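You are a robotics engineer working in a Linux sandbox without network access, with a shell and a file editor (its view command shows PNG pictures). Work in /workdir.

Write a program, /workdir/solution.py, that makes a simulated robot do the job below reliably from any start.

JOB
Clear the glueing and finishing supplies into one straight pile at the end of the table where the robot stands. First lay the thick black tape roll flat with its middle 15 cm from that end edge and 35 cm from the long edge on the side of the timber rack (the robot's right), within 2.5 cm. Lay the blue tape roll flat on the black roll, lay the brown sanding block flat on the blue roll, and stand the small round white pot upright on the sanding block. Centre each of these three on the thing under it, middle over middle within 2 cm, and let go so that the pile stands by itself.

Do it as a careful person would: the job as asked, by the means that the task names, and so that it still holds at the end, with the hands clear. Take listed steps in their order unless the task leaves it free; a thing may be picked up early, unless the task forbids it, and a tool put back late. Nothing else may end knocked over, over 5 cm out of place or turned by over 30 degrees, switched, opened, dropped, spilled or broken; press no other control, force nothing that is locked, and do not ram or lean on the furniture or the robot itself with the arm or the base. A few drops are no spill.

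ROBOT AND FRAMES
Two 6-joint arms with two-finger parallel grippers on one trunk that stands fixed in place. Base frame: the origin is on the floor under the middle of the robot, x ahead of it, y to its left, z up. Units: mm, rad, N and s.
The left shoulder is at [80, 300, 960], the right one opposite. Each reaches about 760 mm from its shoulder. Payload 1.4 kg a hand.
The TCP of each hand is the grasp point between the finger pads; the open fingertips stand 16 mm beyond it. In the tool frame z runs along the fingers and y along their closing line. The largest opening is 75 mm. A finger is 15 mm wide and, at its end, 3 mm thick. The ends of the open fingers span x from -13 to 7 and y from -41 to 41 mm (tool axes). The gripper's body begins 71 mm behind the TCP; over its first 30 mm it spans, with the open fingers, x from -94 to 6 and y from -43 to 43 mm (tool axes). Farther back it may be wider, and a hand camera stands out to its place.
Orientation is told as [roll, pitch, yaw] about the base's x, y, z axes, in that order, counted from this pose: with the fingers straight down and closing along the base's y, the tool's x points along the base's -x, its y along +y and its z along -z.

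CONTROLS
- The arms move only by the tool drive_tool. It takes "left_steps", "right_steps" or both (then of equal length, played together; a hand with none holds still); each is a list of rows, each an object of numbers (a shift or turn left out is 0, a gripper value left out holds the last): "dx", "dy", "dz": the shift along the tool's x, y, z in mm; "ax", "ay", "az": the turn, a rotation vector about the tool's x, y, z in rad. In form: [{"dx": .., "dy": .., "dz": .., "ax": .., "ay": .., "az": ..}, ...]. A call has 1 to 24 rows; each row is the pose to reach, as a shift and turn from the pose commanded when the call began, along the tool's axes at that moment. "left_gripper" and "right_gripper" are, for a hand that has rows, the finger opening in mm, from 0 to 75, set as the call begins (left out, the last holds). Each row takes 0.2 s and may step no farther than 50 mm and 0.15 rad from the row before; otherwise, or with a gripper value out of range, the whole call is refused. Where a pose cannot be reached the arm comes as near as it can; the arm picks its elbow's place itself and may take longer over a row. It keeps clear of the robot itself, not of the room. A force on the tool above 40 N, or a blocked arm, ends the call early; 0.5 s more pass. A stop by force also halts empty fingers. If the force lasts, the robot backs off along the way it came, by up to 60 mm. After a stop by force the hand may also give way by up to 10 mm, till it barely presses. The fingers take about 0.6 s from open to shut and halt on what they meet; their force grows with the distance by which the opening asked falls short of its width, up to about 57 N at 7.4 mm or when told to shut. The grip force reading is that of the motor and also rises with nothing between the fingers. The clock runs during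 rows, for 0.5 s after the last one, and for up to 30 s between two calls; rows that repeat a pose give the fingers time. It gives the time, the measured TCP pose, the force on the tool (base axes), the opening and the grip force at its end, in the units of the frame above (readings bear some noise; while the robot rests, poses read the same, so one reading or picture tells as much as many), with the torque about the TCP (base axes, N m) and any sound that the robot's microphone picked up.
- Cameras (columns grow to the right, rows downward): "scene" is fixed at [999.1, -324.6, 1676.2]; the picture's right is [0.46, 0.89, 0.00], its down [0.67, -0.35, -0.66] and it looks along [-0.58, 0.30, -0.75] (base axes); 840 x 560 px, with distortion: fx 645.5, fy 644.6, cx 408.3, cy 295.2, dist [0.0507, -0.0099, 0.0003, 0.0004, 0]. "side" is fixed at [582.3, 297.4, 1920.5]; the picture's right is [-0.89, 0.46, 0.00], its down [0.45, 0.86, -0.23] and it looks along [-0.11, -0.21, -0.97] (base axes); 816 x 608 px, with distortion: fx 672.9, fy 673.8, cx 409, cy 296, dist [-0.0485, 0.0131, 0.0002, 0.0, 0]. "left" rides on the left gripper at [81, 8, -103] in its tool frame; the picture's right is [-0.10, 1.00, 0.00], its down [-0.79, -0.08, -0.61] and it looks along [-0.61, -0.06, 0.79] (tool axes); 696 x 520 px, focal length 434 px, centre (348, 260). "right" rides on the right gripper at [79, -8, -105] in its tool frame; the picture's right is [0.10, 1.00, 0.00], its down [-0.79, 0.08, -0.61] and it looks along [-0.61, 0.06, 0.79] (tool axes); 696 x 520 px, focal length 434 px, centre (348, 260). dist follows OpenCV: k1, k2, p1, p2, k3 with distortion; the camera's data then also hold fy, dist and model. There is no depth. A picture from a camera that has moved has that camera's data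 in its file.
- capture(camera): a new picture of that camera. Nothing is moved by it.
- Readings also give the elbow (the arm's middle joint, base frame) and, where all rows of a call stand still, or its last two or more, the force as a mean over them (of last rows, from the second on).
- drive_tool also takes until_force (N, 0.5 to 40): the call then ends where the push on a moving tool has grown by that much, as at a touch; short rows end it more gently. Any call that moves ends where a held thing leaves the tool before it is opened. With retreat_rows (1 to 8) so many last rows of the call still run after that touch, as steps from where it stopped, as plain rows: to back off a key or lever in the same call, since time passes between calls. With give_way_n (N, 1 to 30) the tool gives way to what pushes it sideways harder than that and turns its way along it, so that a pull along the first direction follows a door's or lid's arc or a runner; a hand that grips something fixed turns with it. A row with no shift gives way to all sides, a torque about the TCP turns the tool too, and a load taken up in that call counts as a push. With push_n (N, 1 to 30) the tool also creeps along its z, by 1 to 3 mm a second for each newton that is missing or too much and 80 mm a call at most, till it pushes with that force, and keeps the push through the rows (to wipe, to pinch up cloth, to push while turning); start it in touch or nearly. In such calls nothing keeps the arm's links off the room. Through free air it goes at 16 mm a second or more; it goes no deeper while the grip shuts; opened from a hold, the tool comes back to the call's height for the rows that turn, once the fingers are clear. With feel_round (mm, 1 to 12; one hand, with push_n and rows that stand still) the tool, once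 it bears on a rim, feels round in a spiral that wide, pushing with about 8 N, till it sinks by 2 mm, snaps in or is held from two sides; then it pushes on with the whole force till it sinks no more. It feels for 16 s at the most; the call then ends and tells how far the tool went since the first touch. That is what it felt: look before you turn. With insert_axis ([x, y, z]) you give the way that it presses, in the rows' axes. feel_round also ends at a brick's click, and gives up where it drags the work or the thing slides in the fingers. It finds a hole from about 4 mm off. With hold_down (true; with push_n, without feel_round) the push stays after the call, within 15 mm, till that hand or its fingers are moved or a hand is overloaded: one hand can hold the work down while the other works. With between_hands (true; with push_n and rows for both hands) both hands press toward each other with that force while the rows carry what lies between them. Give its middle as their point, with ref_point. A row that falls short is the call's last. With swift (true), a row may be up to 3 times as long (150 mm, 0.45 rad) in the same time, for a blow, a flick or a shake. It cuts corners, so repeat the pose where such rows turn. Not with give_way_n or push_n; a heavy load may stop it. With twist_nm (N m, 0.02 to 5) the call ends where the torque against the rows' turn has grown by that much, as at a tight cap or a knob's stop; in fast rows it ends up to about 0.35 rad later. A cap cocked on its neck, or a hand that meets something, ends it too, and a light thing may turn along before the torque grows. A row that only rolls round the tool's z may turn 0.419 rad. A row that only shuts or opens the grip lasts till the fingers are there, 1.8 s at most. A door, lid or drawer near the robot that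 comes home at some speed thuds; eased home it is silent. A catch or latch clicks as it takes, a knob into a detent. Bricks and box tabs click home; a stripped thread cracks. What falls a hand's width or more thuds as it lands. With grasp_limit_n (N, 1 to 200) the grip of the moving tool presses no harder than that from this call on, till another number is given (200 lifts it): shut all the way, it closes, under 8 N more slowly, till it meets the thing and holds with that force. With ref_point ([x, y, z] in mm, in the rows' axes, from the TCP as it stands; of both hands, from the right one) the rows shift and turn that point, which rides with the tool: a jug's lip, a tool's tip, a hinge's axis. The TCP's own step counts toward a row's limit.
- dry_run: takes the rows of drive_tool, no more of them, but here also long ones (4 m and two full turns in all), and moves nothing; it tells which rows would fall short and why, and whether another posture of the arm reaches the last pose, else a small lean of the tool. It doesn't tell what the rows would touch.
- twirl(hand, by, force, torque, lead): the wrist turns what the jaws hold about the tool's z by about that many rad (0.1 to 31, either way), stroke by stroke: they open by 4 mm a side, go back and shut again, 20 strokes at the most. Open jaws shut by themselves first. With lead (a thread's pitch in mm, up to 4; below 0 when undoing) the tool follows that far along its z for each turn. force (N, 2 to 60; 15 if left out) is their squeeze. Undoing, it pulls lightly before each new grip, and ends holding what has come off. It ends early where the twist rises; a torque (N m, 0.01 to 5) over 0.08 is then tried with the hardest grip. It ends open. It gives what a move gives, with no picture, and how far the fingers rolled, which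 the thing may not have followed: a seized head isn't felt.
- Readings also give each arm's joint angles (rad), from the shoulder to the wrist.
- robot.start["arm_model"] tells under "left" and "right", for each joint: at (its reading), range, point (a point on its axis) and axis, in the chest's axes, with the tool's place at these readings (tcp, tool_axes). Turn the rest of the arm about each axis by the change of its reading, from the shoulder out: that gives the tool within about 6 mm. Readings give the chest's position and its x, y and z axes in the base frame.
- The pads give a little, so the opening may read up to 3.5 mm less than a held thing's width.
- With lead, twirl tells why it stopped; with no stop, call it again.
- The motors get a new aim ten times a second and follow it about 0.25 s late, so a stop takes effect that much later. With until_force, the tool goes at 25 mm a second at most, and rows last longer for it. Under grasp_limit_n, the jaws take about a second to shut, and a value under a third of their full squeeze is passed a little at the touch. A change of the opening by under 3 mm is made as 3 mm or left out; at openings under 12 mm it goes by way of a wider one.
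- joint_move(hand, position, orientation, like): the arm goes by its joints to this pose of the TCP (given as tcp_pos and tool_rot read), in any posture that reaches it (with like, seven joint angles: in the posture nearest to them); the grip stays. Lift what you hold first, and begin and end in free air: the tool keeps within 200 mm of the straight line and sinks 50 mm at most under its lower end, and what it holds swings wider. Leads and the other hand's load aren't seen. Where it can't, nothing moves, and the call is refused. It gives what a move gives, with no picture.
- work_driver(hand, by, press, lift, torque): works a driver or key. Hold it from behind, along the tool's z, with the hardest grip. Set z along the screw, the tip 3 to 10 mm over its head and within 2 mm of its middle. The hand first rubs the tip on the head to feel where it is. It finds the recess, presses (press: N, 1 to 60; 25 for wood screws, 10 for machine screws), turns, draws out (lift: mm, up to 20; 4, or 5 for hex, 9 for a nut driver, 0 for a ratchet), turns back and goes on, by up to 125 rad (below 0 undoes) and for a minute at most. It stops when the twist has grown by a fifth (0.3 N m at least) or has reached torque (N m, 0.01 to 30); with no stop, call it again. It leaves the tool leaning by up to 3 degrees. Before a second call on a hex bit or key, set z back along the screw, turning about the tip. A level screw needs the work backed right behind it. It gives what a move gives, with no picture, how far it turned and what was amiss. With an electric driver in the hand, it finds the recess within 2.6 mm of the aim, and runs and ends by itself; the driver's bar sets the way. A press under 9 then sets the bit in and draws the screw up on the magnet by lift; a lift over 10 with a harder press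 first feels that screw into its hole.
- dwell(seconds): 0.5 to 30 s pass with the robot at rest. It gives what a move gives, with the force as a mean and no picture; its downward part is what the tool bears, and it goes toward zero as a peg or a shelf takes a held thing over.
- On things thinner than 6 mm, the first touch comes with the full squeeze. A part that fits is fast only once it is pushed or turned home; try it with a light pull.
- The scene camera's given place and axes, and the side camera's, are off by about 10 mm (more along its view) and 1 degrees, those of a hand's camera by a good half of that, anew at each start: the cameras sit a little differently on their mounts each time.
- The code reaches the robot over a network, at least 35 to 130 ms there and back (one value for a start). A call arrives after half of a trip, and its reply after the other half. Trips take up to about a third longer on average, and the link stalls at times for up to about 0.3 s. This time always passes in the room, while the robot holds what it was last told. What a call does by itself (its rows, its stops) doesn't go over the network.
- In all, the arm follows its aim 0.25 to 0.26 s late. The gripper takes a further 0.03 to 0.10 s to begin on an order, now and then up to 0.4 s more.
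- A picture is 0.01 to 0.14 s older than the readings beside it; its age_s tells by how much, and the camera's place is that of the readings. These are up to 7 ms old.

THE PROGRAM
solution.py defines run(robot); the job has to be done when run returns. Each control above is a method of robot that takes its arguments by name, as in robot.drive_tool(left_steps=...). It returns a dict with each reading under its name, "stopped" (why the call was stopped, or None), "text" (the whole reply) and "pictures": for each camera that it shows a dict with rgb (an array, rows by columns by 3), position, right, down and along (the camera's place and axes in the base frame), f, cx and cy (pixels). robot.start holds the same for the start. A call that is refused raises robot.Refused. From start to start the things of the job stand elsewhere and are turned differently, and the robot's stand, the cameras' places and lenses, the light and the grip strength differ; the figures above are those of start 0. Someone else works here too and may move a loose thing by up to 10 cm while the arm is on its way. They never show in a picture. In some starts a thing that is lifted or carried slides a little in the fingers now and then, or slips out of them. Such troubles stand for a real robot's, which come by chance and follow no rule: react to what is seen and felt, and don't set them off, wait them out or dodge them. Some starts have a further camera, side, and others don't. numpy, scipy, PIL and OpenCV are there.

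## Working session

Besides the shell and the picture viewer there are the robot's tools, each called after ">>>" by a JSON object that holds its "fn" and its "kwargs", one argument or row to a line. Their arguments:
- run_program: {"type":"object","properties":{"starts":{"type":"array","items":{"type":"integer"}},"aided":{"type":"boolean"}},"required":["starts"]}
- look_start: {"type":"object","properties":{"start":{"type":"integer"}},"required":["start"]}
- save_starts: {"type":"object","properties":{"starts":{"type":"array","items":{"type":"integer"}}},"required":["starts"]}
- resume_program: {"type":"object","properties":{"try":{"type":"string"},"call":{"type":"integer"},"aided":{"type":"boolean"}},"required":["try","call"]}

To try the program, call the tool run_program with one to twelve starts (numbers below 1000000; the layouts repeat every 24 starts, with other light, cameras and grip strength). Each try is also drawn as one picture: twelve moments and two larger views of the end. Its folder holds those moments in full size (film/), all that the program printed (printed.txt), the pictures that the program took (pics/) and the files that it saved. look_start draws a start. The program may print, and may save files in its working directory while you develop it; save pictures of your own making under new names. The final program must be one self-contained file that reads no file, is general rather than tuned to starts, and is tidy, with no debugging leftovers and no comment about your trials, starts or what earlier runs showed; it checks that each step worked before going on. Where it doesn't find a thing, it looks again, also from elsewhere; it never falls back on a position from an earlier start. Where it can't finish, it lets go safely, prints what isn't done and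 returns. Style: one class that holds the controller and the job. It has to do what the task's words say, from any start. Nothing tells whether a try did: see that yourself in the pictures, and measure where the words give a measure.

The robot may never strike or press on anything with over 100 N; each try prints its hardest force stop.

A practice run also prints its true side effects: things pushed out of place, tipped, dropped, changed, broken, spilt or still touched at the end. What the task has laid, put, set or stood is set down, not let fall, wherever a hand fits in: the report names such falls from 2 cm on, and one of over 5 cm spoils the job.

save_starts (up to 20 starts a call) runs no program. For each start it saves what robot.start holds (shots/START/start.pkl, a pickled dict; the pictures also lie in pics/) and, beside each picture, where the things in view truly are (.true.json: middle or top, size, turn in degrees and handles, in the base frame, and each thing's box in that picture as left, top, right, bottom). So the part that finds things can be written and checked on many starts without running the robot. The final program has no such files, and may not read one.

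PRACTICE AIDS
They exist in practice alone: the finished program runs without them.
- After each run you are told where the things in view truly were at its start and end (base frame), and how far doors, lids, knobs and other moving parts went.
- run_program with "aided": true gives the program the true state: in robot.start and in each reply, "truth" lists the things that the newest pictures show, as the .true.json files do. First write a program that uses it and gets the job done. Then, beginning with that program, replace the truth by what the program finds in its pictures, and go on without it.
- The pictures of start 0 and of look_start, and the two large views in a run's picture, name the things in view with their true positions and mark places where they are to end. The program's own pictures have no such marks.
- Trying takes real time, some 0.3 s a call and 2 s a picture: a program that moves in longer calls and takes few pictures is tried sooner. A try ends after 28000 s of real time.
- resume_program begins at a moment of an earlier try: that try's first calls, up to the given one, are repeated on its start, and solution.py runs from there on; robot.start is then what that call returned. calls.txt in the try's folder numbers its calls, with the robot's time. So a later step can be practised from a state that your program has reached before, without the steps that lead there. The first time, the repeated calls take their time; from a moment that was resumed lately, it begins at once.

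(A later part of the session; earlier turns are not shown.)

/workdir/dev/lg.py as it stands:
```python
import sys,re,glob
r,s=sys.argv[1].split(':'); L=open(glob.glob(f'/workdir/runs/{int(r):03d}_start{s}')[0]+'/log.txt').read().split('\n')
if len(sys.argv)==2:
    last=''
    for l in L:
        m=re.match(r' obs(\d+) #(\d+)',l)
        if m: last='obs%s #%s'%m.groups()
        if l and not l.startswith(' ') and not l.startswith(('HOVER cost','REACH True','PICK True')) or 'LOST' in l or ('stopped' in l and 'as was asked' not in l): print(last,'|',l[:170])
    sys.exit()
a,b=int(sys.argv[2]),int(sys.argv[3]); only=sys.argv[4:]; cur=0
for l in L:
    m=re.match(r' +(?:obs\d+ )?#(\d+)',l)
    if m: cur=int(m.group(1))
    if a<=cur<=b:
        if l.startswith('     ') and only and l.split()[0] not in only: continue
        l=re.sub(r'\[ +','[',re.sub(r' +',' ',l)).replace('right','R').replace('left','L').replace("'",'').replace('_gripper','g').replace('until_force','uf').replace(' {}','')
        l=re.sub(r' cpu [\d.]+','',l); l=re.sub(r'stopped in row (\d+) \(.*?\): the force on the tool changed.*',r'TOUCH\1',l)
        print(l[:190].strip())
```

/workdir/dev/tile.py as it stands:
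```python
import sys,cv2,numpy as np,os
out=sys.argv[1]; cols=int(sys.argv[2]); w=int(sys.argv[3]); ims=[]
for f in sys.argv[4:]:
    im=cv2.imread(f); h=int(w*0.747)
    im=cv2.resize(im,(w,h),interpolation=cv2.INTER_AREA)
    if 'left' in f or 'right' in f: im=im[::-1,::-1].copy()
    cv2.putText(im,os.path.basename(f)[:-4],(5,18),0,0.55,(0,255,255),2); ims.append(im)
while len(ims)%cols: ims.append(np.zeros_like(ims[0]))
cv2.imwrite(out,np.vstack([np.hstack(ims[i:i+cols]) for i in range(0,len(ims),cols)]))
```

>>> {"fn": "run_program", "kwargs": {
  "starts": [83,84,85,86,87,88],
  "aided": true
}}

```text
start 83: the program ran to its end; ended at 188 s after 128 calls; force stops 0; side effects: kept masking tape doesn't lie flat; picture: runs/021_start83/film.png
truly, at the start (base frame, mm): duct tape middle [631.0, -116.0, 924.0], turned 52.0 degrees; near table end top [540.0, 90.0, 900.0], turned -90.0 degrees; masking tape middle [664.0, 180.0, 912.0], turned -108.0 degrees; sanding block middle [482.0, 153.0, 915.0], turned 0.0 degrees; glue pot middle [504.0, -269.0, 923.0], turned -135.0 degrees; number 5 battery pack middle [539.0, 346.0, 925.0], turned 80.0 degrees; cordless screwdriver middle [536.0, 329.0, 1039.0], turned 80.0 degrees; cordless screwdriver trigger middle [541.0, 355.0, 1046.0], slid to -0.0 (shut 0.0, open 8.0); cordless screwdriver direction switch middle [533.0, 339.0, 1065.0], slid to 5.0 (shut -5.0, open 5.0); cordless screwdriver clutch ring middle [549.0, 400.0, 1098.0], turned to 270.0 degrees (shut 0.0, open 270.0); cordless screwdriver gear switch middle [538.0, 338.0, 1130.0], slid to 0.0 (shut 0.0, open 11.0); cordless screwdriver chuck middle [555.0, 437.0, 1098.0], turned to 0.0 degrees (shut 0.0, open 360.0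)
truly, at the end (base frame, mm): duct tape middle [553.0, -6.0, 924.0], turned 65.0 degrees; near table end top [540.0, 90.0, 900.0], turned -90.0 degrees; masking tape middle [579.0, 86.0, 939.0], turned -88.0 degrees; sanding block middle [471.0, 128.0, 915.0], turned -1.0 degrees; glue pot middle [504.0, -269.0, 923.0], turned -135.0 degrees; cordless screwdriver direction switch middle [533.0, 339.0, 1065.0], slid to 5.0 (shut -5.0, open 5.0); cordless screwdriver middle [536.0, 329.0, 1039.0], turned 80.0 degrees; cordless screwdriver gear switch middle [538.0, 338.0, 1130.0], slid to 0.0 (shut 0.0, open 11.0); cordless screwdriver trigger middle [541.0, 355.0, 1046.0], slid to -0.0 (shut 0.0, open 8.0); cordless screwdriver clutch ring middle [549.0, 400.0, 1098.0], turned to 270.0 degrees (shut 0.0, open 270.0); number 5 battery pack middle [539.0, 346.0, 925.0], turned 80.0 degrees; cordless screwdriver chuck middle [555.0, 437.0, 1098.0], turned to 0.0 degrees (shut 0.0, open 360.0)
truly, parts that move: cordless screwdriver trigger slides from 0 (shut) to 8 (open) mm: -0 at the start, -0 to -0 on the way, -0 at the end; cordless screwdriver direction switch slides from -5 (shut) to 5 (open) mm: 5 at the start, 5 to 5 on the way, 5 at the end; cordless screwdriver clutch ring turns from 0 (shut) to 270 (open) degrees: 270 at the start, 270 to 270 on the way, 270 at the end; cordless screwdriver gear switch slides from 0 (shut) to 11 (open) mm: 0 at the start, 0 to 0 on the way, 0 at the end; cordless screwdriver chuck turns from 0 (shut) to 360 (open) degrees: 0 at the start, 0 to 0 on the way, 0 at the end
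black right c0.2; blue left c0.5; DROP blue 52; OUTLOOK -20; block left c2.4; OUTLOOK -20; blue left c1.3; HOVER None; OUTLOOK -20; OUTLOOK 22; Traceback (most recent call last):
  File "solution.py", line 1513, in build
    try: super().build()
         ~~~~~~~~~~~~~^^
  File "solution.py", line 1402, in build
    self.survey()
    ~~~~~~~~~~~^^
  File "solution.py", line 1494, in survey
    first = not s.table; old = s.drill; super().survey(); tr = s.robot.truth
                                        ~~~~~~~~~~~~~~^^
  File "solution.py", line 1125, in survey
    raise RuntimeError("not found: " + ", ".join(missing))
RuntimeError: not found: blue tape roll
; Cannot go on: not found: blue tape roll.; Not done: placing the blue tape roll, the sanding block, the white pot.

start 84: the program ran to its end; ended at 250 s after 182 calls; force stops 0; side effects: sanding block tipped; picture: runs/021_start84/film.png
truly, at the start (base frame, mm): duct tape middle [647.0, -140.0, 924.0], turned -19.0 degrees; near table end top [540.0, 40.0, 900.0], turned -90.0 degrees; masking tape middle [650.0, 133.0, 912.0], turned -172.0 degrees; sanding block middle [462.0, 88.0, 915.0], turned 0.0 degrees; glue pot middle [437.0, -259.0, 923.0], turned 179.0 degrees; number 5 battery pack middle [539.0, 296.0, 925.0], turned 80.0 degrees; cordless screwdriver middle [536.0, 279.0, 1039.0], turned 80.0 degrees; cordless screwdriver trigger middle [541.0, 305.0, 1046.0], slid to -0.0 (shut 0.0, open 8.0); cordless screwdriver direction switch middle [533.0, 289.0, 1065.0], slid to 5.0 (shut -5.0, open 5.0); cordless screwdriver clutch ring middle [549.0, 350.0, 1098.0], turned to 270.0 degrees (shut 0.0, open 270.0); cordless screwdriver gear switch middle [538.0,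 288.0, 1130.0], slid to 0.0 (shut 0.0, open 11.0); cordless screwdriver chuck middle [555.0, 387.0, 1098.0], turned to 0.0 degrees (shut 0.0, open 360.0)
truly, at the end (base frame, mm): duct tape middle [555.0, -55.0, 924.0], turned -22.0 degrees; near table end top [540.0, 40.0, 900.0], turned -90.0 degrees; masking tape middle [557.0, -58.0, 960.0], turned 138.0 degrees; sanding block middle [560.0, -65.0, 988.0], turned -40.0 degrees; glue pot middle [561.0, -63.0, 1026.0], turned -161.0 degrees; cordless screwdriver direction switch middle [533.0, 289.0, 1065.0], slid to 5.0 (shut -5.0, open 5.0); cordless screwdriver middle [536.0, 279.0, 1039.0], turned 80.0 degrees; cordless screwdriver gear switch middle [538.0, 288.0, 1130.0], slid to 0.0 (shut 0.0, open 11.0); cordless screwdriver trigger middle [541.0, 305.0, 1046.0], slid to -0.0 (shut 0.0, open 8.0); cordless screwdriver clutch ring middle [549.0, 350.0, 1098.0], turned to 270.0 degrees (shut 0.0, open 270.0); cordless screwdriver chuck middle [555.0, 387.0, 1098.0], turned to 0.0 degrees (shut 0.0, open 360.0); number 5 battery pack middle [539.0, 296.0, 925.0], turned 80.0 degrees
truly, parts that move: cordless screwdriver trigger slides from 0 (shut) to 8 (open) mm: -0 at the start, -0 to -0 on the way, -0 at the end; cordless screwdriver direction switch slides from -5 (shut) to 5 (open) mm: 5 at the start, 5 to 5 on the way, 5 at the end; cordless screwdriver clutch ring turns from 0 (shut) to 270 (open) degrees: 270 at the start, 270 to 270 on the way, 270 at the end; cordless screwdriver gear switch slides from 0 (shut) to 11 (open) mm: 0 at the start, 0 to 0 on the way, 0 at the end; cordless screwdriver chuck turns from 0 (shut) to 360 (open) degrees: 0 at the start, 0 to 0 on the way, 0 at the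 end
black right c0.2; blue left c0.9; DROP blue 63; blue left c0.3; block left c2.2; DROP block 77; block left c0.9; pot right c0.2; The pile stands.

start 85: the program ran to its end; ended at 112 s after 79 calls; force stops 0; side effects: kept masking tape doesn't lie flat; picture: runs/021_start85/film.png
truly, at the start (base frame, mm): duct tape middle [671.0, -221.0, 924.0], turned -72.0 degrees; near table end top [590.0, 90.0, 900.0], turned -90.0 degrees; masking tape middle [683.0, 180.0, 912.0], turned 163.0 degrees; sanding block middle [543.0, 217.0, 915.0], turned 0.0 degrees; glue pot middle [519.0, -282.0, 923.0], turned -170.0 degrees; number 5 battery pack middle [589.0, 346.0, 925.0], turned 80.0 degrees; cordless screwdriver middle [586.0, 329.0, 1039.0], turned 80.0 degrees; cordless screwdriver trigger middle [591.0, 355.0, 1046.0], slid to -0.0 (shut 0.0, open 8.0); cordless screwdriver direction switch middle [583.0, 339.0, 1065.0], slid to 5.0 (shut -5.0, open 5.0); cordless screwdriver clutch ring middle [599.0, 400.0, 1098.0], turned to 270.0 degrees (shut 0.0, open 270.0); cordless screwdriver gear switch middle [588.0, 338.0, 1130.0], slid to 0.0 (shut 0.0, open 11.0); cordless screwdriver chuck middle [605.0, 437.0, 1098.0], turned to 0.0 degrees (shut 0.0, open 360.0)
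truly, at the end (base frame, mm): duct tape middle [601.0, -8.0, 924.0], turned -49.0 degrees; near table end top [590.0, 90.0, 900.0], turned -90.0 degrees; masking tape middle [627.0, 57.0, 945.0], turned 120.0 degrees; sanding block middle [543.0, 217.0, 915.0], turned 0.0 degrees; glue pot middle [519.0, -282.0, 923.0], turned -170.0 degrees; cordless screwdriver direction switch middle [583.0, 339.0, 1065.0], slid to 5.0 (shut -5.0, open 5.0); cordless screwdriver middle [586.0, 329.0, 1039.0], turned 80.0 degrees; cordless screwdriver gear switch middle [588.0, 338.0, 1130.0], slid to 0.0 (shut 0.0, open 11.0); cordless screwdriver trigger middle [591.0, 355.0, 1046.0], slid to -0.0 (shut 0.0, open 8.0); cordless screwdriver clutch ring middle [599.0, 400.0, 1098.0], turned to 270.0 degrees (shut 0.0, open 270.0); number 5 battery pack middle [589.0, 346.0, 925.0], turned 80.0 degrees; cordless screwdriver chuck middle [605.0, 437.0, 1098.0], turned to 0.0 degrees (shut 0.0, open 360.0)
truly, parts that move: cordless screwdriver trigger slides from 0 (shut) to 8 (open) mm: -0 at the start, -0 to -0 on the way, -0 at the end; cordless screwdriver direction switch slides from -5 (shut) to 5 (open) mm: 5 at the start, 5 to 5 on the way, 5 at the end; cordless screwdriver clutch ring turns from 0 (shut) to 270 (open) degrees: 270 at the start, 270 to 270 on the way, 270 at the end; cordless screwdriver gear switch slides from 0 (shut) to 11 (open) mm: 0 at the start, 0 to 0 on the way, 0 at the end; cordless screwdriver chuck turns from 0 (shut) to 360 (open) degrees: 0 at the start, 0 to 0 on the way, 0 at the end
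black right c0.4; blue left c0.5; DROP blue 57; OUTLOOK -20; OUTLOOK 22; Traceback (most recent call last):
  File "solution.py", line 1513, in build
    try: super().build()
         ~~~~~~~~~~~~~^^
  File "solution.py", line 1402, in build
    self.survey()
    ~~~~~~~~~~~^^
  File "solution.py", line 1494, in survey
    first = not s.table; old = s.drill; super().survey(); tr = s.robot.truth
                                        ~~~~~~~~~~~~~~^^
  File "solution.py", line 1125, in survey
    raise RuntimeError("not found: " + ", ".join(missing))
RuntimeError: not found: blue tape roll
; Cannot go on: not found: blue tape roll.; Not done: placing the blue tape roll, the sanding block, the white pot.

start 86: the program ran to its end; ended at 162 s after 106 calls; force stops 0; side effects: kept masking tape doesn't lie flat; picture: runs/021_start86/film.png
truly, at the start (base frame, mm): duct tape middle [650.0, -272.0, 924.0], turned 3.0 degrees; near table end top [540.0, 40.0, 900.0], turned -90.0 degrees; masking tape middle [650.0, 146.0, 912.0], turned -23.0 degrees; sanding block middle [502.0, 61.0, 915.0], turned 0.0 degrees; glue pot middle [456.0, -198.0, 923.0], turned -119.0 degrees; number 5 battery pack middle [539.0, 296.0, 925.0], turned 80.0 degrees; cordless screwdriver middle [536.0, 279.0, 1039.0], turned 80.0 degrees; cordless screwdriver trigger middle [541.0, 305.0, 1046.0], slid to -0.0 (shut 0.0, open 8.0); cordless screwdriver direction switch middle [533.0, 289.0, 1065.0], slid to 5.0 (shut -5.0, open 5.0); cordless screwdriver clutch ring middle [549.0, 350.0, 1098.0], turned to 270.0 degrees (shut 0.0, open 270.0); cordless screwdriver gear switch middle [538.0, 288.0, 1130.0], slid to 0.0 (shut 0.0, open 11.0); cordless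 screwdriver chuck middle [555.0, 387.0, 1098.0], turned to 0.0 degrees (shut 0.0, open 360.0)
truly, at the end (base frame, mm): duct tape middle [554.0, -55.0, 924.0], turned 19.0 degrees; near table end top [540.0, 40.0, 900.0], turned -90.0 degrees; masking tape middle [591.0, -7.0, 948.0], turned -43.0 degrees; sanding block middle [501.0, 62.0, 915.0], turned 0.0 degrees; glue pot middle [456.0, -198.0, 923.0], turned -119.0 degrees; cordless screwdriver direction switch middle [533.0, 289.0, 1065.0], slid to 5.0 (shut -5.0, open 5.0); cordless screwdriver middle [536.0, 279.0, 1039.0], turned 80.0 degrees; cordless screwdriver gear switch middle [538.0, 288.0, 1130.0], slid to 0.0 (shut 0.0, open 11.0); cordless screwdriver trigger middle [541.0, 305.0, 1046.0], slid to -0.0 (shut 0.0, open 8.0); cordless screwdriver clutch ring middle [549.0, 350.0, 1098.0], turned to 270.0 degrees (shut 0.0, open 270.0); cordless screwdriver chuck middle [555.0, 387.0, 1098.0], turned to 0.0 degrees (shut 0.0, open 360.0); number 5 battery pack middle [539.0, 296.0, 925.0], turned 80.0 degrees
truly, parts that move: cordless screwdriver trigger slides from 0 (shut) to 8 (open) mm: -0 at the start, -0 to -0 on the way, -0 at the end; cordless screwdriver direction switch slides from -5 (shut) to 5 (open) mm: 5 at the start, 5 to 5 on the way, 5 at the end; cordless screwdriver clutch ring turns from 0 (shut) to 270 (open) degrees: 270 at the start, 270 to 270 on the way, 270 at the end; cordless screwdriver gear switch slides from 0 (shut) to 11 (open) mm: 0 at the start, 0 to 0 on the way, 0 at the end; cordless screwdriver chuck turns from 0 (shut) to 360 (open) degrees: 0 at the start, 0 to 0 on the way, 0 at the end
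black right c0.2; blue left c0.3; HOVER None; blue-drag left c3.5; blue left c1.2; DROP blue 62; OUTLOOK -20; OUTLOOK 22; Traceback (most recent call last):
  File "solution.py", line 1513, in build
    try: super().build()
         ~~~~~~~~~~~~~^^
  File "solution.py", line 1402, in build
    self.survey()
    ~~~~~~~~~~~^^
  File "solution.py", line 1494, in survey
    first = not s.table; old = s.drill; super().survey(); tr = s.robot.truth
                                        ~~~~~~~~~~~~~~^^
  File "solution.py", line 1125, in survey
    raise RuntimeError("not found: " + ", ".join(missing))
RuntimeError: not found: blue tape roll
; Cannot go on: not found: blue tape roll.; Not done: placing the blue tape roll, the sanding block, the white pot.

start 87: the program ran to its end; ended at 255 s after 179 calls; force stops 0; side effects: none; picture: runs/021_start87/film.png
truly, at the start (base frame, mm): duct tape middle [631.0, -291.0, 924.0], turned -66.0 degrees; near table end top [540.0, -10.0, 900.0], turned -90.0 degrees; masking tape middle [638.0, 46.0, 912.0], turned 93.0 degrees; sanding block middle [510.0, 9.0, 915.0], turned 0.0 degrees; glue pot middle [481.0, -319.0, 923.0], turned 164.0 degrees; number 5 battery pack middle [539.0, 246.0, 925.0], turned 80.0 degrees; cordless screwdriver middle [536.0, 229.0, 1039.0], turned 80.0 degrees; cordless screwdriver direction switch middle [533.0, 239.0, 1065.0], slid to 5.0 (shut -5.0, open 5.0); cordless screwdriver clutch ring middle [549.0, 300.0, 1098.0], turned to 270.0 degrees (shut 0.0, open 270.0); cordless screwdriver chuck middle [555.0, 337.0, 1098.0], turned to 0.0 degrees (shut 0.0, open 360.0); cordless screwdriver gear switch middle [538.0, 238.0, 1130.0], slid to 0.0 (shut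 0.0, open 11.0)
truly, at the end (base frame, mm): duct tape middle [553.0, -105.0, 924.0], turned -12.0 degrees; near table end top [540.0, -10.0, 900.0], turned -90.0 degrees; masking tape middle [554.0, -108.0, 960.0], turned 106.0 degrees; sanding block middle [557.0, -106.0, 988.0], turned -39.0 degrees; glue pot middle [557.0, -104.0, 1026.0], turned 177.0 degrees; cordless screwdriver direction switch middle [533.0, 239.0, 1065.0], slid to 5.0 (shut -5.0, open 5.0); cordless screwdriver gear switch middle [538.0, 238.0, 1130.0], slid to 0.0 (shut 0.0, open 11.0); cordless screwdriver trigger middle [541.0, 255.0, 1046.0], slid to -0.0 (shut 0.0, open 8.0); cordless screwdriver middle [536.0, 229.0, 1039.0], turned 80.0 degrees; cordless screwdriver clutch ring middle [549.0, 300.0, 1098.0], turned to 270.0 degrees (shut 0.0, open 270.0); cordless screwdriver chuck middle [555.0, 337.0, 1098.0], turned to 0.0 degrees (shut 0.0, open 360.0); number 5 battery pack middle [539.0, 246.0, 925.0], turned 80.0 degrees
truly, parts that move: cordless screwdriver direction switch slides from -5 (shut) to 5 (open) mm: 5 at the start, 5 to 5 on the way, 5 at the end; cordless screwdriver clutch ring turns from 0 (shut) to 270 (open) degrees: 270 at the start, 270 to 270 on the way, 270 at the end; cordless screwdriver chuck turns from 0 (shut) to 360 (open) degrees: 0 at the start, 0 to 0 on the way, 0 at the end; cordless screwdriver gear switch slides from 0 (shut) to 11 (open) mm: 0 at the start, 0 to 0 on the way, 0 at the end; cordless screwdriver trigger slides from 0 (shut) to 8 (open) mm: -0 at the start, -0 to -0 on the way, -0 at the end
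black right c0.3; blue left c1.5; DROP blue 70; blue left c2.1; block right c0.6; DROP block 81; block left c1.2; pot right c0.2; The pile stands.

start 88: the program ran to its end; ended at 106 s after 77 calls; force stops 0; side effects: kept masking tape doesn't lie flat; masking tape was let fall 3 cm into its place; picture: runs/021_start88/film.png
truly, at the start (base frame, mm): duct tape middle [656.0, -249.0, 924.0], turned -125.0 degrees; near table end top [540.0, 40.0, 900.0], turned -90.0 degrees; masking tape middle [665.0, 123.0, 912.0], turned -76.0 degrees; sanding block middle [515.0, 134.0, 915.0], turned 0.0 degrees; glue pot middle [486.0, -251.0, 923.0], turned 70.0 degrees; number 5 battery pack middle [539.0, 296.0, 925.0], turned 80.0 degrees; cordless screwdriver middle [536.0, 279.0, 1039.0], turned 80.0 degrees; cordless screwdriver direction switch middle [533.0, 289.0, 1065.0], slid to 5.0 (shut -5.0, open 5.0); cordless screwdriver clutch ring middle [549.0, 350.0, 1098.0], turned to 270.0 degrees (shut 0.0, open 270.0); cordless screwdriver gear switch middle [538.0, 288.0, 1130.0], slid to 0.0 (shut 0.0, open 11.0); cordless screwdriver chuck middle [555.0, 387.0, 1098.0], turned to 0.0 degrees (shut 0.0, open 360.0)
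truly, at the end (base frame, mm): duct tape middle [553.0, -59.0, 924.0], turned -123.0 degrees; near table end top [540.0, 40.0, 900.0], turned -90.0 degrees; masking tape middle [594.0, 12.0, 941.0], turned -103.0 degrees; sanding block middle [515.0, 134.0, 915.0], turned 0.0 degrees; glue pot middle [486.0, -251.0, 923.0], turned 70.0 degrees; cordless screwdriver direction switch middle [533.0, 289.0, 1065.0], slid to 5.0 (shut -5.0, open 5.0); cordless screwdriver middle [536.0, 279.0, 1039.0], turned 80.0 degrees; cordless screwdriver gear switch middle [538.0, 288.0, 1130.0], slid to 0.0 (shut 0.0, open 11.0); cordless screwdriver trigger middle [541.0, 305.0, 1046.0], slid to -0.0 (shut 0.0, open 8.0); cordless screwdriver clutch ring middle [549.0, 350.0, 1098.0], turned to 270.0 degrees (shut 0.0, open 270.0); cordless screwdriver chuck middle [555.0, 387.0, 1098.0], turned to 0.0 degrees (shut 0.0, open 360.0); number 5 battery pack middle [539.0, 296.0, 925.0], turned 80.0 degrees
truly, parts that move: cordless screwdriver direction switch slides from -5 (shut) to 5 (open) mm: 5 at the start, 5 to 5 on the way, 5 at the end; cordless screwdriver clutch ring turns from 0 (shut) to 270 (open) degrees: 270 at the start, 270 to 270 on the way, 270 at the end; cordless screwdriver gear switch slides from 0 (shut) to 11 (open) mm: 0 at the start, 0 to 0 on the way, 0 at the end; cordless screwdriver chuck turns from 0 (shut) to 360 (open) degrees: 0 at the start, 0 to 0 on the way, 0 at the end; cordless screwdriver trigger slides from 0 (shut) to 8 (open) mm: -0 at the start, -0 to -0 on the way, -0 at the end
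black right c0.3; blue left c1.8; DROP blue 75; OUTLOOK -20; OUTLOOK 22; Traceback (most recent call last):
  File "solution.py", line 1513, in build
    try: super().build()
         ~~~~~~~~~~~~~^^
  File "solution.py", line 1402, in build
    self.survey()
    ~~~~~~~~~~~^^
  File "solution.py", line 1494, in survey
    first = not s.table; old = s.drill; super().survey(); tr = s.robot.truth
                                        ~~~~~~~~~~~~~~^^
  File "solution.py", line 1125, in survey
    raise RuntimeError("not found: " + ", ".join(missing))
RuntimeError: not found: blue tape roll
; Cannot go on: not found: blue tape roll.; Not done: placing the blue tape roll, the sanding block, the white pot.
```

```bash
cd /workdir/dev && F=""; for s in 83 85 86 88; do F="$F $(ls ../runs/021_start$s/pics/*scene.png | tail -3 | head -1)"; done; for s in 83 85 86 88; do F="$F $(ls ../runs/021_start$s/pics/*left.png | tail -3 | head -1)"; done; python3 tile.py /tmp/a.png 4 400 $F && echo ok; sed -n 1,17p rp.py; sed -n 24,50p rp.py; for s in 83 85 86 88; do python3 lg.py 21:$s | grep -A2 DROP | cut -c1-200; done
```

```text
ok
from lib import *
import copy
np.set_printoptions(precision=1,suppress=True,linewidth=200)
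SHORT={BLACK:'black',BLUE:'blue',BLOCK:'block',POT:'pot'}
class Fake:
    def __init__(s,run,shots): s.run=run; s.shots={}; [s.shots.setdefault(c,(n,p)) for n,c,p in shots]
    def capture(s,camera):
        n,p=s.shots[camera]; f=files(s.run)[n]; assert camera in f[-12:]
        return {'pictures':{camera:dict(p,rgb=cv2.imread(f)[:,:,::-1])}}
import functools
@functools.lru_cache(None)
def files(run):
    calls=[int(l.split()[0]) for l in open(run+'/calls.txt') if 'capture' in l]
    fs=sorted((f for f in glob.glob(run+'/pics/*.png') if int(os.path.basename(f).split('_')[0])>0),key=lambda f:int(os.path.basename(f).split('_')[0]))
    return dict(zip(calls,fs))
def rundir(r):
    r,_,s=str(r).partition(':'); return glob.glob(f'/workdir/runs/{int(r):03d}_start'+(s or '*'))[0]
def report(j,views,D):
    out=' '.join('%s lean%s shift%s'%(v.camera[0],turn_vector(v.hand.lean)/DEG,v.hand.shift) for v in views if v.hand)
    for n in D['names']:
        if n not in j.things: out+='\n    %s LOST'%SHORT[n]; continue
        th=j.things[n]; tr=D['truth'].get(NAMES[n])
        out+='\n    %s %s tilt %s'%(SHORT[n],middle(th),th.axes[:2,2]/DEG)
        if tr: out+=' ERR%s true tilt %s'%(middle(th)-tr['centre'],tr['tilt'])
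        out+=' '+' '.join('%s %.2f/%.2f'%(v.camera[:2],m.support,m.seen) for v in views for m in [match(v,th,3,j.obstacles())])
    return out
def picture(j,views,names,size=(620,464)):
    ims=[]
    for v in views:
        ms=[match(v,j.things[n],4,j.obstacles()) for n in names if n in j.things]
        if j.table: ms.append(match(v,j.table,4,j.obstacles()))
        if v.hand: im=cv2.resize(draw(v,ms,1),size,interpolation=cv2.INTER_AREA)[::-1,::-1]
        elif len(views)>3 or not ms or ms[0].thing.name==TABLE: im=cv2.resize(draw(v,ms,1),size,interpolation=cv2.INTER_AREA)
        else:
            p=project(v,middle(ms[0].thing))[0]*3; im=cv2.getRectSubPix(draw(v,ms,3),size,tuple(p.astype(float)))
        ims.append(im)
    return ims
if __name__=='__main__':
    r=sys.argv[1]; DD=dumps(r); rows=[]; noside='-n' in sys.argv
    for k in [a for a in sys.argv[2:] if a!='-n']:
        D=DD[int(k)]; j,cams=job_at(r,D,noside); views=j.observe(cams,D['names'])
        print('obs',k,report(j,views,D)); rows+=picture(j,views,D['names'])
    cols=3 if len(rows)%3==0 else 2
    while len(rows)%cols: rows.append(0*rows[0])
obs14 #53 | DROP blue 52
obs15 #65 |      blue LOST {'name': 'masking tape', 'centre': [608.0, 60.0, 941.0], 'size': [112.0, 112.0, 25.0], 'yaw': -111.0, 'tilt': 34, 'foot_top_z': [892.0, 989.0]}
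obs15 #65 | OUTLOOK -20
obs15 #55 | DROP blue 57
obs16 #67 |      blue LOST {'name': 'masking tape', 'centre': [627.0, 57.0, 945.0], 'size': [112.0, 112.0, 25.0], 'yaw': 120.0, 'tilt': 40, 'foot_top_z': [884.0, 1005.0]}
obs16 #67 | OUTLOOK -20
obs22 #82 | DROP blue 62
obs23 #94 |      blue LOST {'name': 'masking tape', 'centre': [591.0, -7.0, 948.0], 'size': [112.0, 112.0, 25.0], 'yaw': -43.0, 'tilt': 45, 'foot_top_z': [894.0, 1002.0]}
obs23 #94 | OUTLOOK -20
obs15 #53 | DROP blue 75
obs16 #65 |      blue LOST {'name': 'masking tape', 'centre': [594.0, 12.0, 941.0], 'size': [112.0, 112.0, 25.0], 'yaw': -103.0, 'tilt': 35, 'foot_top_z': [892.0, 991.0]}
obs16 #65 | OUTLOOK -20
```

```bash
cd /workdir/dev && wc -l p0_head.py p1_geom.py p2_vision.py p3_plan.py p4_job.py && cat build.sh && cat p0_head.py p1_geom.py
```

```text
   59 p0_head.py
  170 p1_geom.py
  427 p2_vision.py
  153 p3_plan.py
  621 p4_job.py
 1430 total
#!/bin/bash
# build.sh final | dev | noside
cd /workdir; cat dev/p[0-4]_*.py > solution.py
if [ "$1" != final ]; then echo "NO_SIDE = $([ "$1" = noside ] && echo True || echo False)" >> solution.py; cat dev/suffix.py >> solution.py; fi
python3 -c "import solution" && wc -l solution.py
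"""Piles up a black tape roll, a blue tape roll, a sanding block and a pot at the near end of the table.

Lengths are in mm and angles in rad, in the robot's base frame. Every thing has a shape model that is fitted to
the edges in the pictures. All cameras together give the layout; the hand's own camera guides each grip and each
setting down, since the arms' readings are not exact.
"""
from itertools import permutations
from types import SimpleNamespace as Record

import cv2
import numpy as np
from scipy.ndimage import maximum_filter1d, uniform_filter1d
from scipy.sparse import coo_matrix
from scipy.sparse.csgraph import dijkstra
from scipy.spatial.transform import Rotation

DEG = np.pi / 180
UP = np.array([0.0, 0.0, 1.0])
TOOL_DOWN = np.diag([-1.0, 1.0, -1.0])
HANDS = ("right", "left")
TABLE_TOP = 900.0
FROM_END_EDGE, FROM_LONG_EDGE = 150.0, 350.0

BLACK, BLUE, BLOCK, POT = ORDER = ("black tape roll", "blue tape roll", "sanding block", "white pot")
DRILL, TABLE = "drill", "table"

# profile: (radius, height) along the outside of a round thing; wall: radius at which it is pinched; flare: that
# wall's outward lean; depth: how far the fingertips go below the top; opening: finger gap on the way in; play: how
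# far the open fingers may be off to one side; held: finger gaps that show a good grip.
SHAPES = {
    BLACK: Record(height=48.0, radius=57.5, profile=[(57.5, 0), (57.5, 48)], core=39.7, wall=46.0, flare=0.0,
                  depth=27.0, opening=56.0, play=6.0, held=(13.0, 36.0)),
    BLUE: Record(height=25.0, radius=56.0, profile=[(56.0, 0), (56.0, 25)], core=39.7, wall=46.0, flare=0.0,
                 depth=19.0, opening=52.0, play=6.0, held=(12.0, 33.0)),
    BLOCK: Record(height=30.0, radius=63.0, half=np.array([55.0, 31.0]), core=None, flare=0.0,
                  depth=23.0, opening=75.0, play=3.0, held=(54.0, 68.0)),
    POT: Record(height=45.0, radius=42.0, profile=[(35.3, 0), (36.0, 3), (41.8, 44.7)], core=None, wall=38.0,
                flare=6 * DEG, depth=21.0, opening=38.0, play=4.0, held=(1.2, 18.0)),
}
HOOK = Record(depth=9.0, opening=0.0, play=8.0)         # the same for shut fingers that draw a thing nearer
# The drill as boxes (middle, half sizes), with x towards its chuck: battery, handle, head, chuck.
DRILL_BOXES = np.array([[(0, 0, 30), (56, 37, 30)], [(-18, 0, 115), (38, 19, 55)],
                        [(-12, 0, 198), (72, 31, 33)], [(110, 0, 198), (50, 22, 22)]], float)
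BLOCK_CHAMFER, POT_INNER_RIM = 3.0, 39.7
CAMERA_PLACE, CAMERA_ROOT = np.array([86.0, 0.0, -114.0]), np.array([-43.0, 0.0, -135.0])

PITCHES = np.arange(24, 59, 2.5) * DEG
HEADINGS = np.arange(-120, 121, 8) * DEG
SLANT = 0.55            # a hand comes in and leaves along a line that leans back by this much per mm of height
HOVER = 20.0            # room under the fingertips, or under a load, before going down
SLACK = 12.0            # what the joints' friction swallows of a lift that follows a descent
HANDS_APART = 135.0     # the least distance between the two hands' middle lines
IN_PLACE = 12.0         # a thing this near its place is left there
EASY, TOO_HARD = 2.0, 14.0      # costs of a move, as given by `strain`
# How a load may have moved in the fingers: (mm down, degrees about the closing line).
SLIDES = [(drop, angle) for angle in (0, 12, -12, 25, -25, 42, -42) for drop in (0, 13, 26)]
MOST_MOVES = 24
FAINTEST_EDGE = 0.012
INERTIA = 4.0           # how strongly a fit holds on to what was known, since neighbouring edge points err alike


# ---------------------------------------------------------------- geometry

def turn(vector):
    return Rotation.from_rotvec(vector).as_matrix()


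def turn_vector(matrix):
    return Rotation.from_matrix(matrix).as_rotvec()


def squared(axes):
    """The axes freed of rounding errors."""
    return turn(turn_vector(axes))


def angle_between(axes, other):
    return np.arccos(np.clip(((axes * other).sum((-2, -1)) - 1) / 2, -1, 1))


def length(vectors):
    return np.linalg.norm(vectors, axis=-1)


def wrap(angle, period=2 * np.pi):
    return (angle + period / 2) % period - period / 2


def level(heading):
    """Unit vectors in the table's plane."""
    return np.stack([np.cos(heading), np.sin(heading), np.zeros_like(heading)], -1)


def heading_of(axes):
    return np.arctan2(-axes[..., 0, 1], axes[..., 1, 1])


def bearing_of(vectors):
    return np.arctan2(vectors[..., 1], vectors[..., 0])


def tool_axes(heading, pitch):
    """Fingers that close level and point along `heading`, raised from straight down by `pitch`."""
    heading, pitch = np.broadcast_arrays(np.asarray(heading, float), np.asarray(pitch, float))
    ahead, cos, sin = level(heading), np.cos(pitch)[..., None], np.sin(pitch)[..., None]
    return np.stack([-cos * ahead - sin * UP, level(heading + np.pi / 2), sin * ahead - cos * UP], -1)


def body(name, position, heading=0.0):
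    """A rigid thing; its position is the middle of its underside."""
    return Record(name=name, position=np.array(position, float), axes=turn(heading * UP))


def pose_of(position, axes):
    return Record(position=np.array(position, float), axes=np.array(axes, float))


def seen_from(frame, thing):
    """The thing's pose in another pose's coordinates."""
    return Record(name=thing.name, position=(thing.position - frame.position) @ frame.axes,
                  axes=squared(frame.axes.T @ thing.axes))


def carried_by(frame, thing):
    return Record(**{**vars(thing), "position": frame.position + frame.axes @ thing.position,
                     "axes": frame.axes @ thing.axes})


def middle(thing):
    return thing.position + thing.axes[:, 2] * SHAPES[thing.name].height / 2


def circle(radius, height, count):
    return radius * level(np.arange(count) * 2 * np.pi / count) + height * UP


def box_corners(centre, half):
    return np.array(centre) + np.array(half) * [(x, y, z) for x in (-1, 1) for y in (-1, 1) for z in (-1, 1)]


def vertices(name, count):
    """Points in a thing's own frame whose convex hull is its shape."""
    shape = SHAPES[name]
    if name != BLOCK:
        return np.vstack([circle(radius, height, count) for radius, height in shape.profile])
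    half = np.r_[shape.half, shape.height / 2]
    return np.vstack([box_corners(half * UP, half - BLOCK_CHAMFER * (1 - face)) for face in np.eye(3)])


def filled(corners):
    """Points spread over a convex part, given its corners."""
    first, second = np.triu_indices(len(corners), 1)
    between = [corners[first] + (corners[second] - corners[first]) * t for t in (0.25, 0.5, 0.75)]
    points = np.vstack([corners, *between])
    return points[np.unique(np.round(points / 11), axis=0, return_index=True)[1]]


def distance_to(thing, points):
    """Signed distance from points to a thing's solid shape."""
    local = (points - thing.position) @ thing.axes
    if thing.name == TABLE:
        beyond = [local * [-1, -1, 1]]
    elif thing.name == DRILL:
        beyond = [abs(local - centre) - half for centre, half in DRILL_BOXES]
    else:
        shape = SHAPES[thing.name]
        upward = abs(local[..., 2:] - shape.height / 2) - shape.height / 2
        across = abs(local[..., :2]) - shape.half if thing.name == BLOCK else \
            length(local[..., :2])[..., None] - shape.radius
        beyond = [np.concatenate([across, upward], -1)]
    return np.min([length(np.maximum(b, 0)) + np.minimum(b.max(-1), 0) for b in beyond], 0)


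def finger_parts(gap):
    """Both fingers as convex parts in the tool's frame."""
    sections = [(-9, 2.5, 15), (-28, 7, -14), (-60, 24, -56), (-94, 24, -70)]
    parts = []
    for side in (-1, 1):
        rings = [[(x, side * (gap / 2 + y), z) for x in (8, far) for y in (0, thick)] for far, thick, z in sections]
        parts += [np.array(a + b, float) for a, b in zip(rings, rings[1:])]
    return parts


def palm_part(gap):
    return box_corners((-43, 0, -84), (51, max(45, gap / 2 + 24), 18))


def arm_dimensions(model, chest):
    """Link lengths and joint ranges, as angles between the links, from the robot's own description of an arm."""
    point, axis = np.array(model["point"]) + chest, np.array(model["axis"])
    ranges = np.array(model["range"]) - np.array(model["at"])[:, None]
    ahead = np.cross(axis[1], UP)
    wrist = point[6] + axis[6] * ((point[5] - point[6]) @ axis[6])
    links = np.diff([point[1], point[3], point[4], wrist], axis=0)
    rise = np.arctan2(links[:, 2], links @ ahead)
    return Record(base=np.array([*point[0, :2], point[1, 2]]), offset=(point[1] - point[0]) @ ahead,
                  camera=CAMERA_PLACE, links=length(links),
                  wrist=np.array(model["tool_axes"]) @ (wrist - chest - model["tcp"]),
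                  ranges=[ranges[1] - rise[0], ranges[3] + rise[0] - rise[1], ranges[4] + rise[1] - rise[2],
                          np.array(model["range"][5]) - np.pi / 2, np.array(model["range"][6])])


def posture(arm, position, axes):
    """For tool poses: the reserve of reach (below 0: out of reach), and balls (centres, radii) round the links."""
    wrist = position + axes @ arm.wrist
    swing = bearing_of(wrist - arm.base)
    ahead, across = level(swing), level(swing + np.pi / 2)
    fingers = axes[..., 2]
    sideways = (fingers * across).sum(-1)
    last = fingers - sideways[:, None] * across
    last /= length(last)[:, None]
    shoulder, bend = arm.base + arm.offset * ahead, wrist - arm.links[2] * last
    span = bend - shoulder
    upper, fore, reach = arm.links[0], arm.links[1], length(span)
    lift = np.arccos(np.clip((upper ** 2 + reach ** 2 - fore ** 2) / (2 * upper * reach), -1, 1))
    rise = np.arctan2(span[:, 2], (span * ahead).sum(-1)) + lift
    elbow = shoulder + upper * (np.cos(rise)[:, None] * ahead + np.sin(rise)[:, None] * UP)
    rises = [rise] + [np.arctan2(link[:, 2], (link * ahead).sum(-1)) for link in (bend - elbow, last)]
    under = np.cross(across, last)
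    roll = np.arctan2((axes[..., 1] * under).sum(-1), (axes[..., 0] * under).sum(-1))
    angles = [-rises[0], rises[0] - rises[1], rises[1] - rises[2], np.arcsin(sideways.clip(-1, 1)), roll]
    reserve = np.min([upper + fore - reach] + [200 * np.minimum(angle - low, high - angle)
                                               for angle, (low, high) in zip(angles, arm.ranges)], 0)
    chain = [(shoulder, elbow, 8, 42), (elbow, bend, 8, 42), (bend, wrist + 60 * fingers, 5, 34),
             (wrist - 52 * under, wrist - 62 * under, 2, 40)]
    balls = [(a + (b - a) * t, radius) for a, b, count, radius in chain for t in np.linspace(0, 1, count)]
    balls += [(position + axes @ (arm.camera + t * (CAMERA_ROOT - arm.camera)), 8 if t else 19)
              for t in np.linspace(0, 0.8, 7)]
    return reserve, np.stack([centre for centre, _ in balls], 1), np.array([radius for _, radius in balls], float)
```

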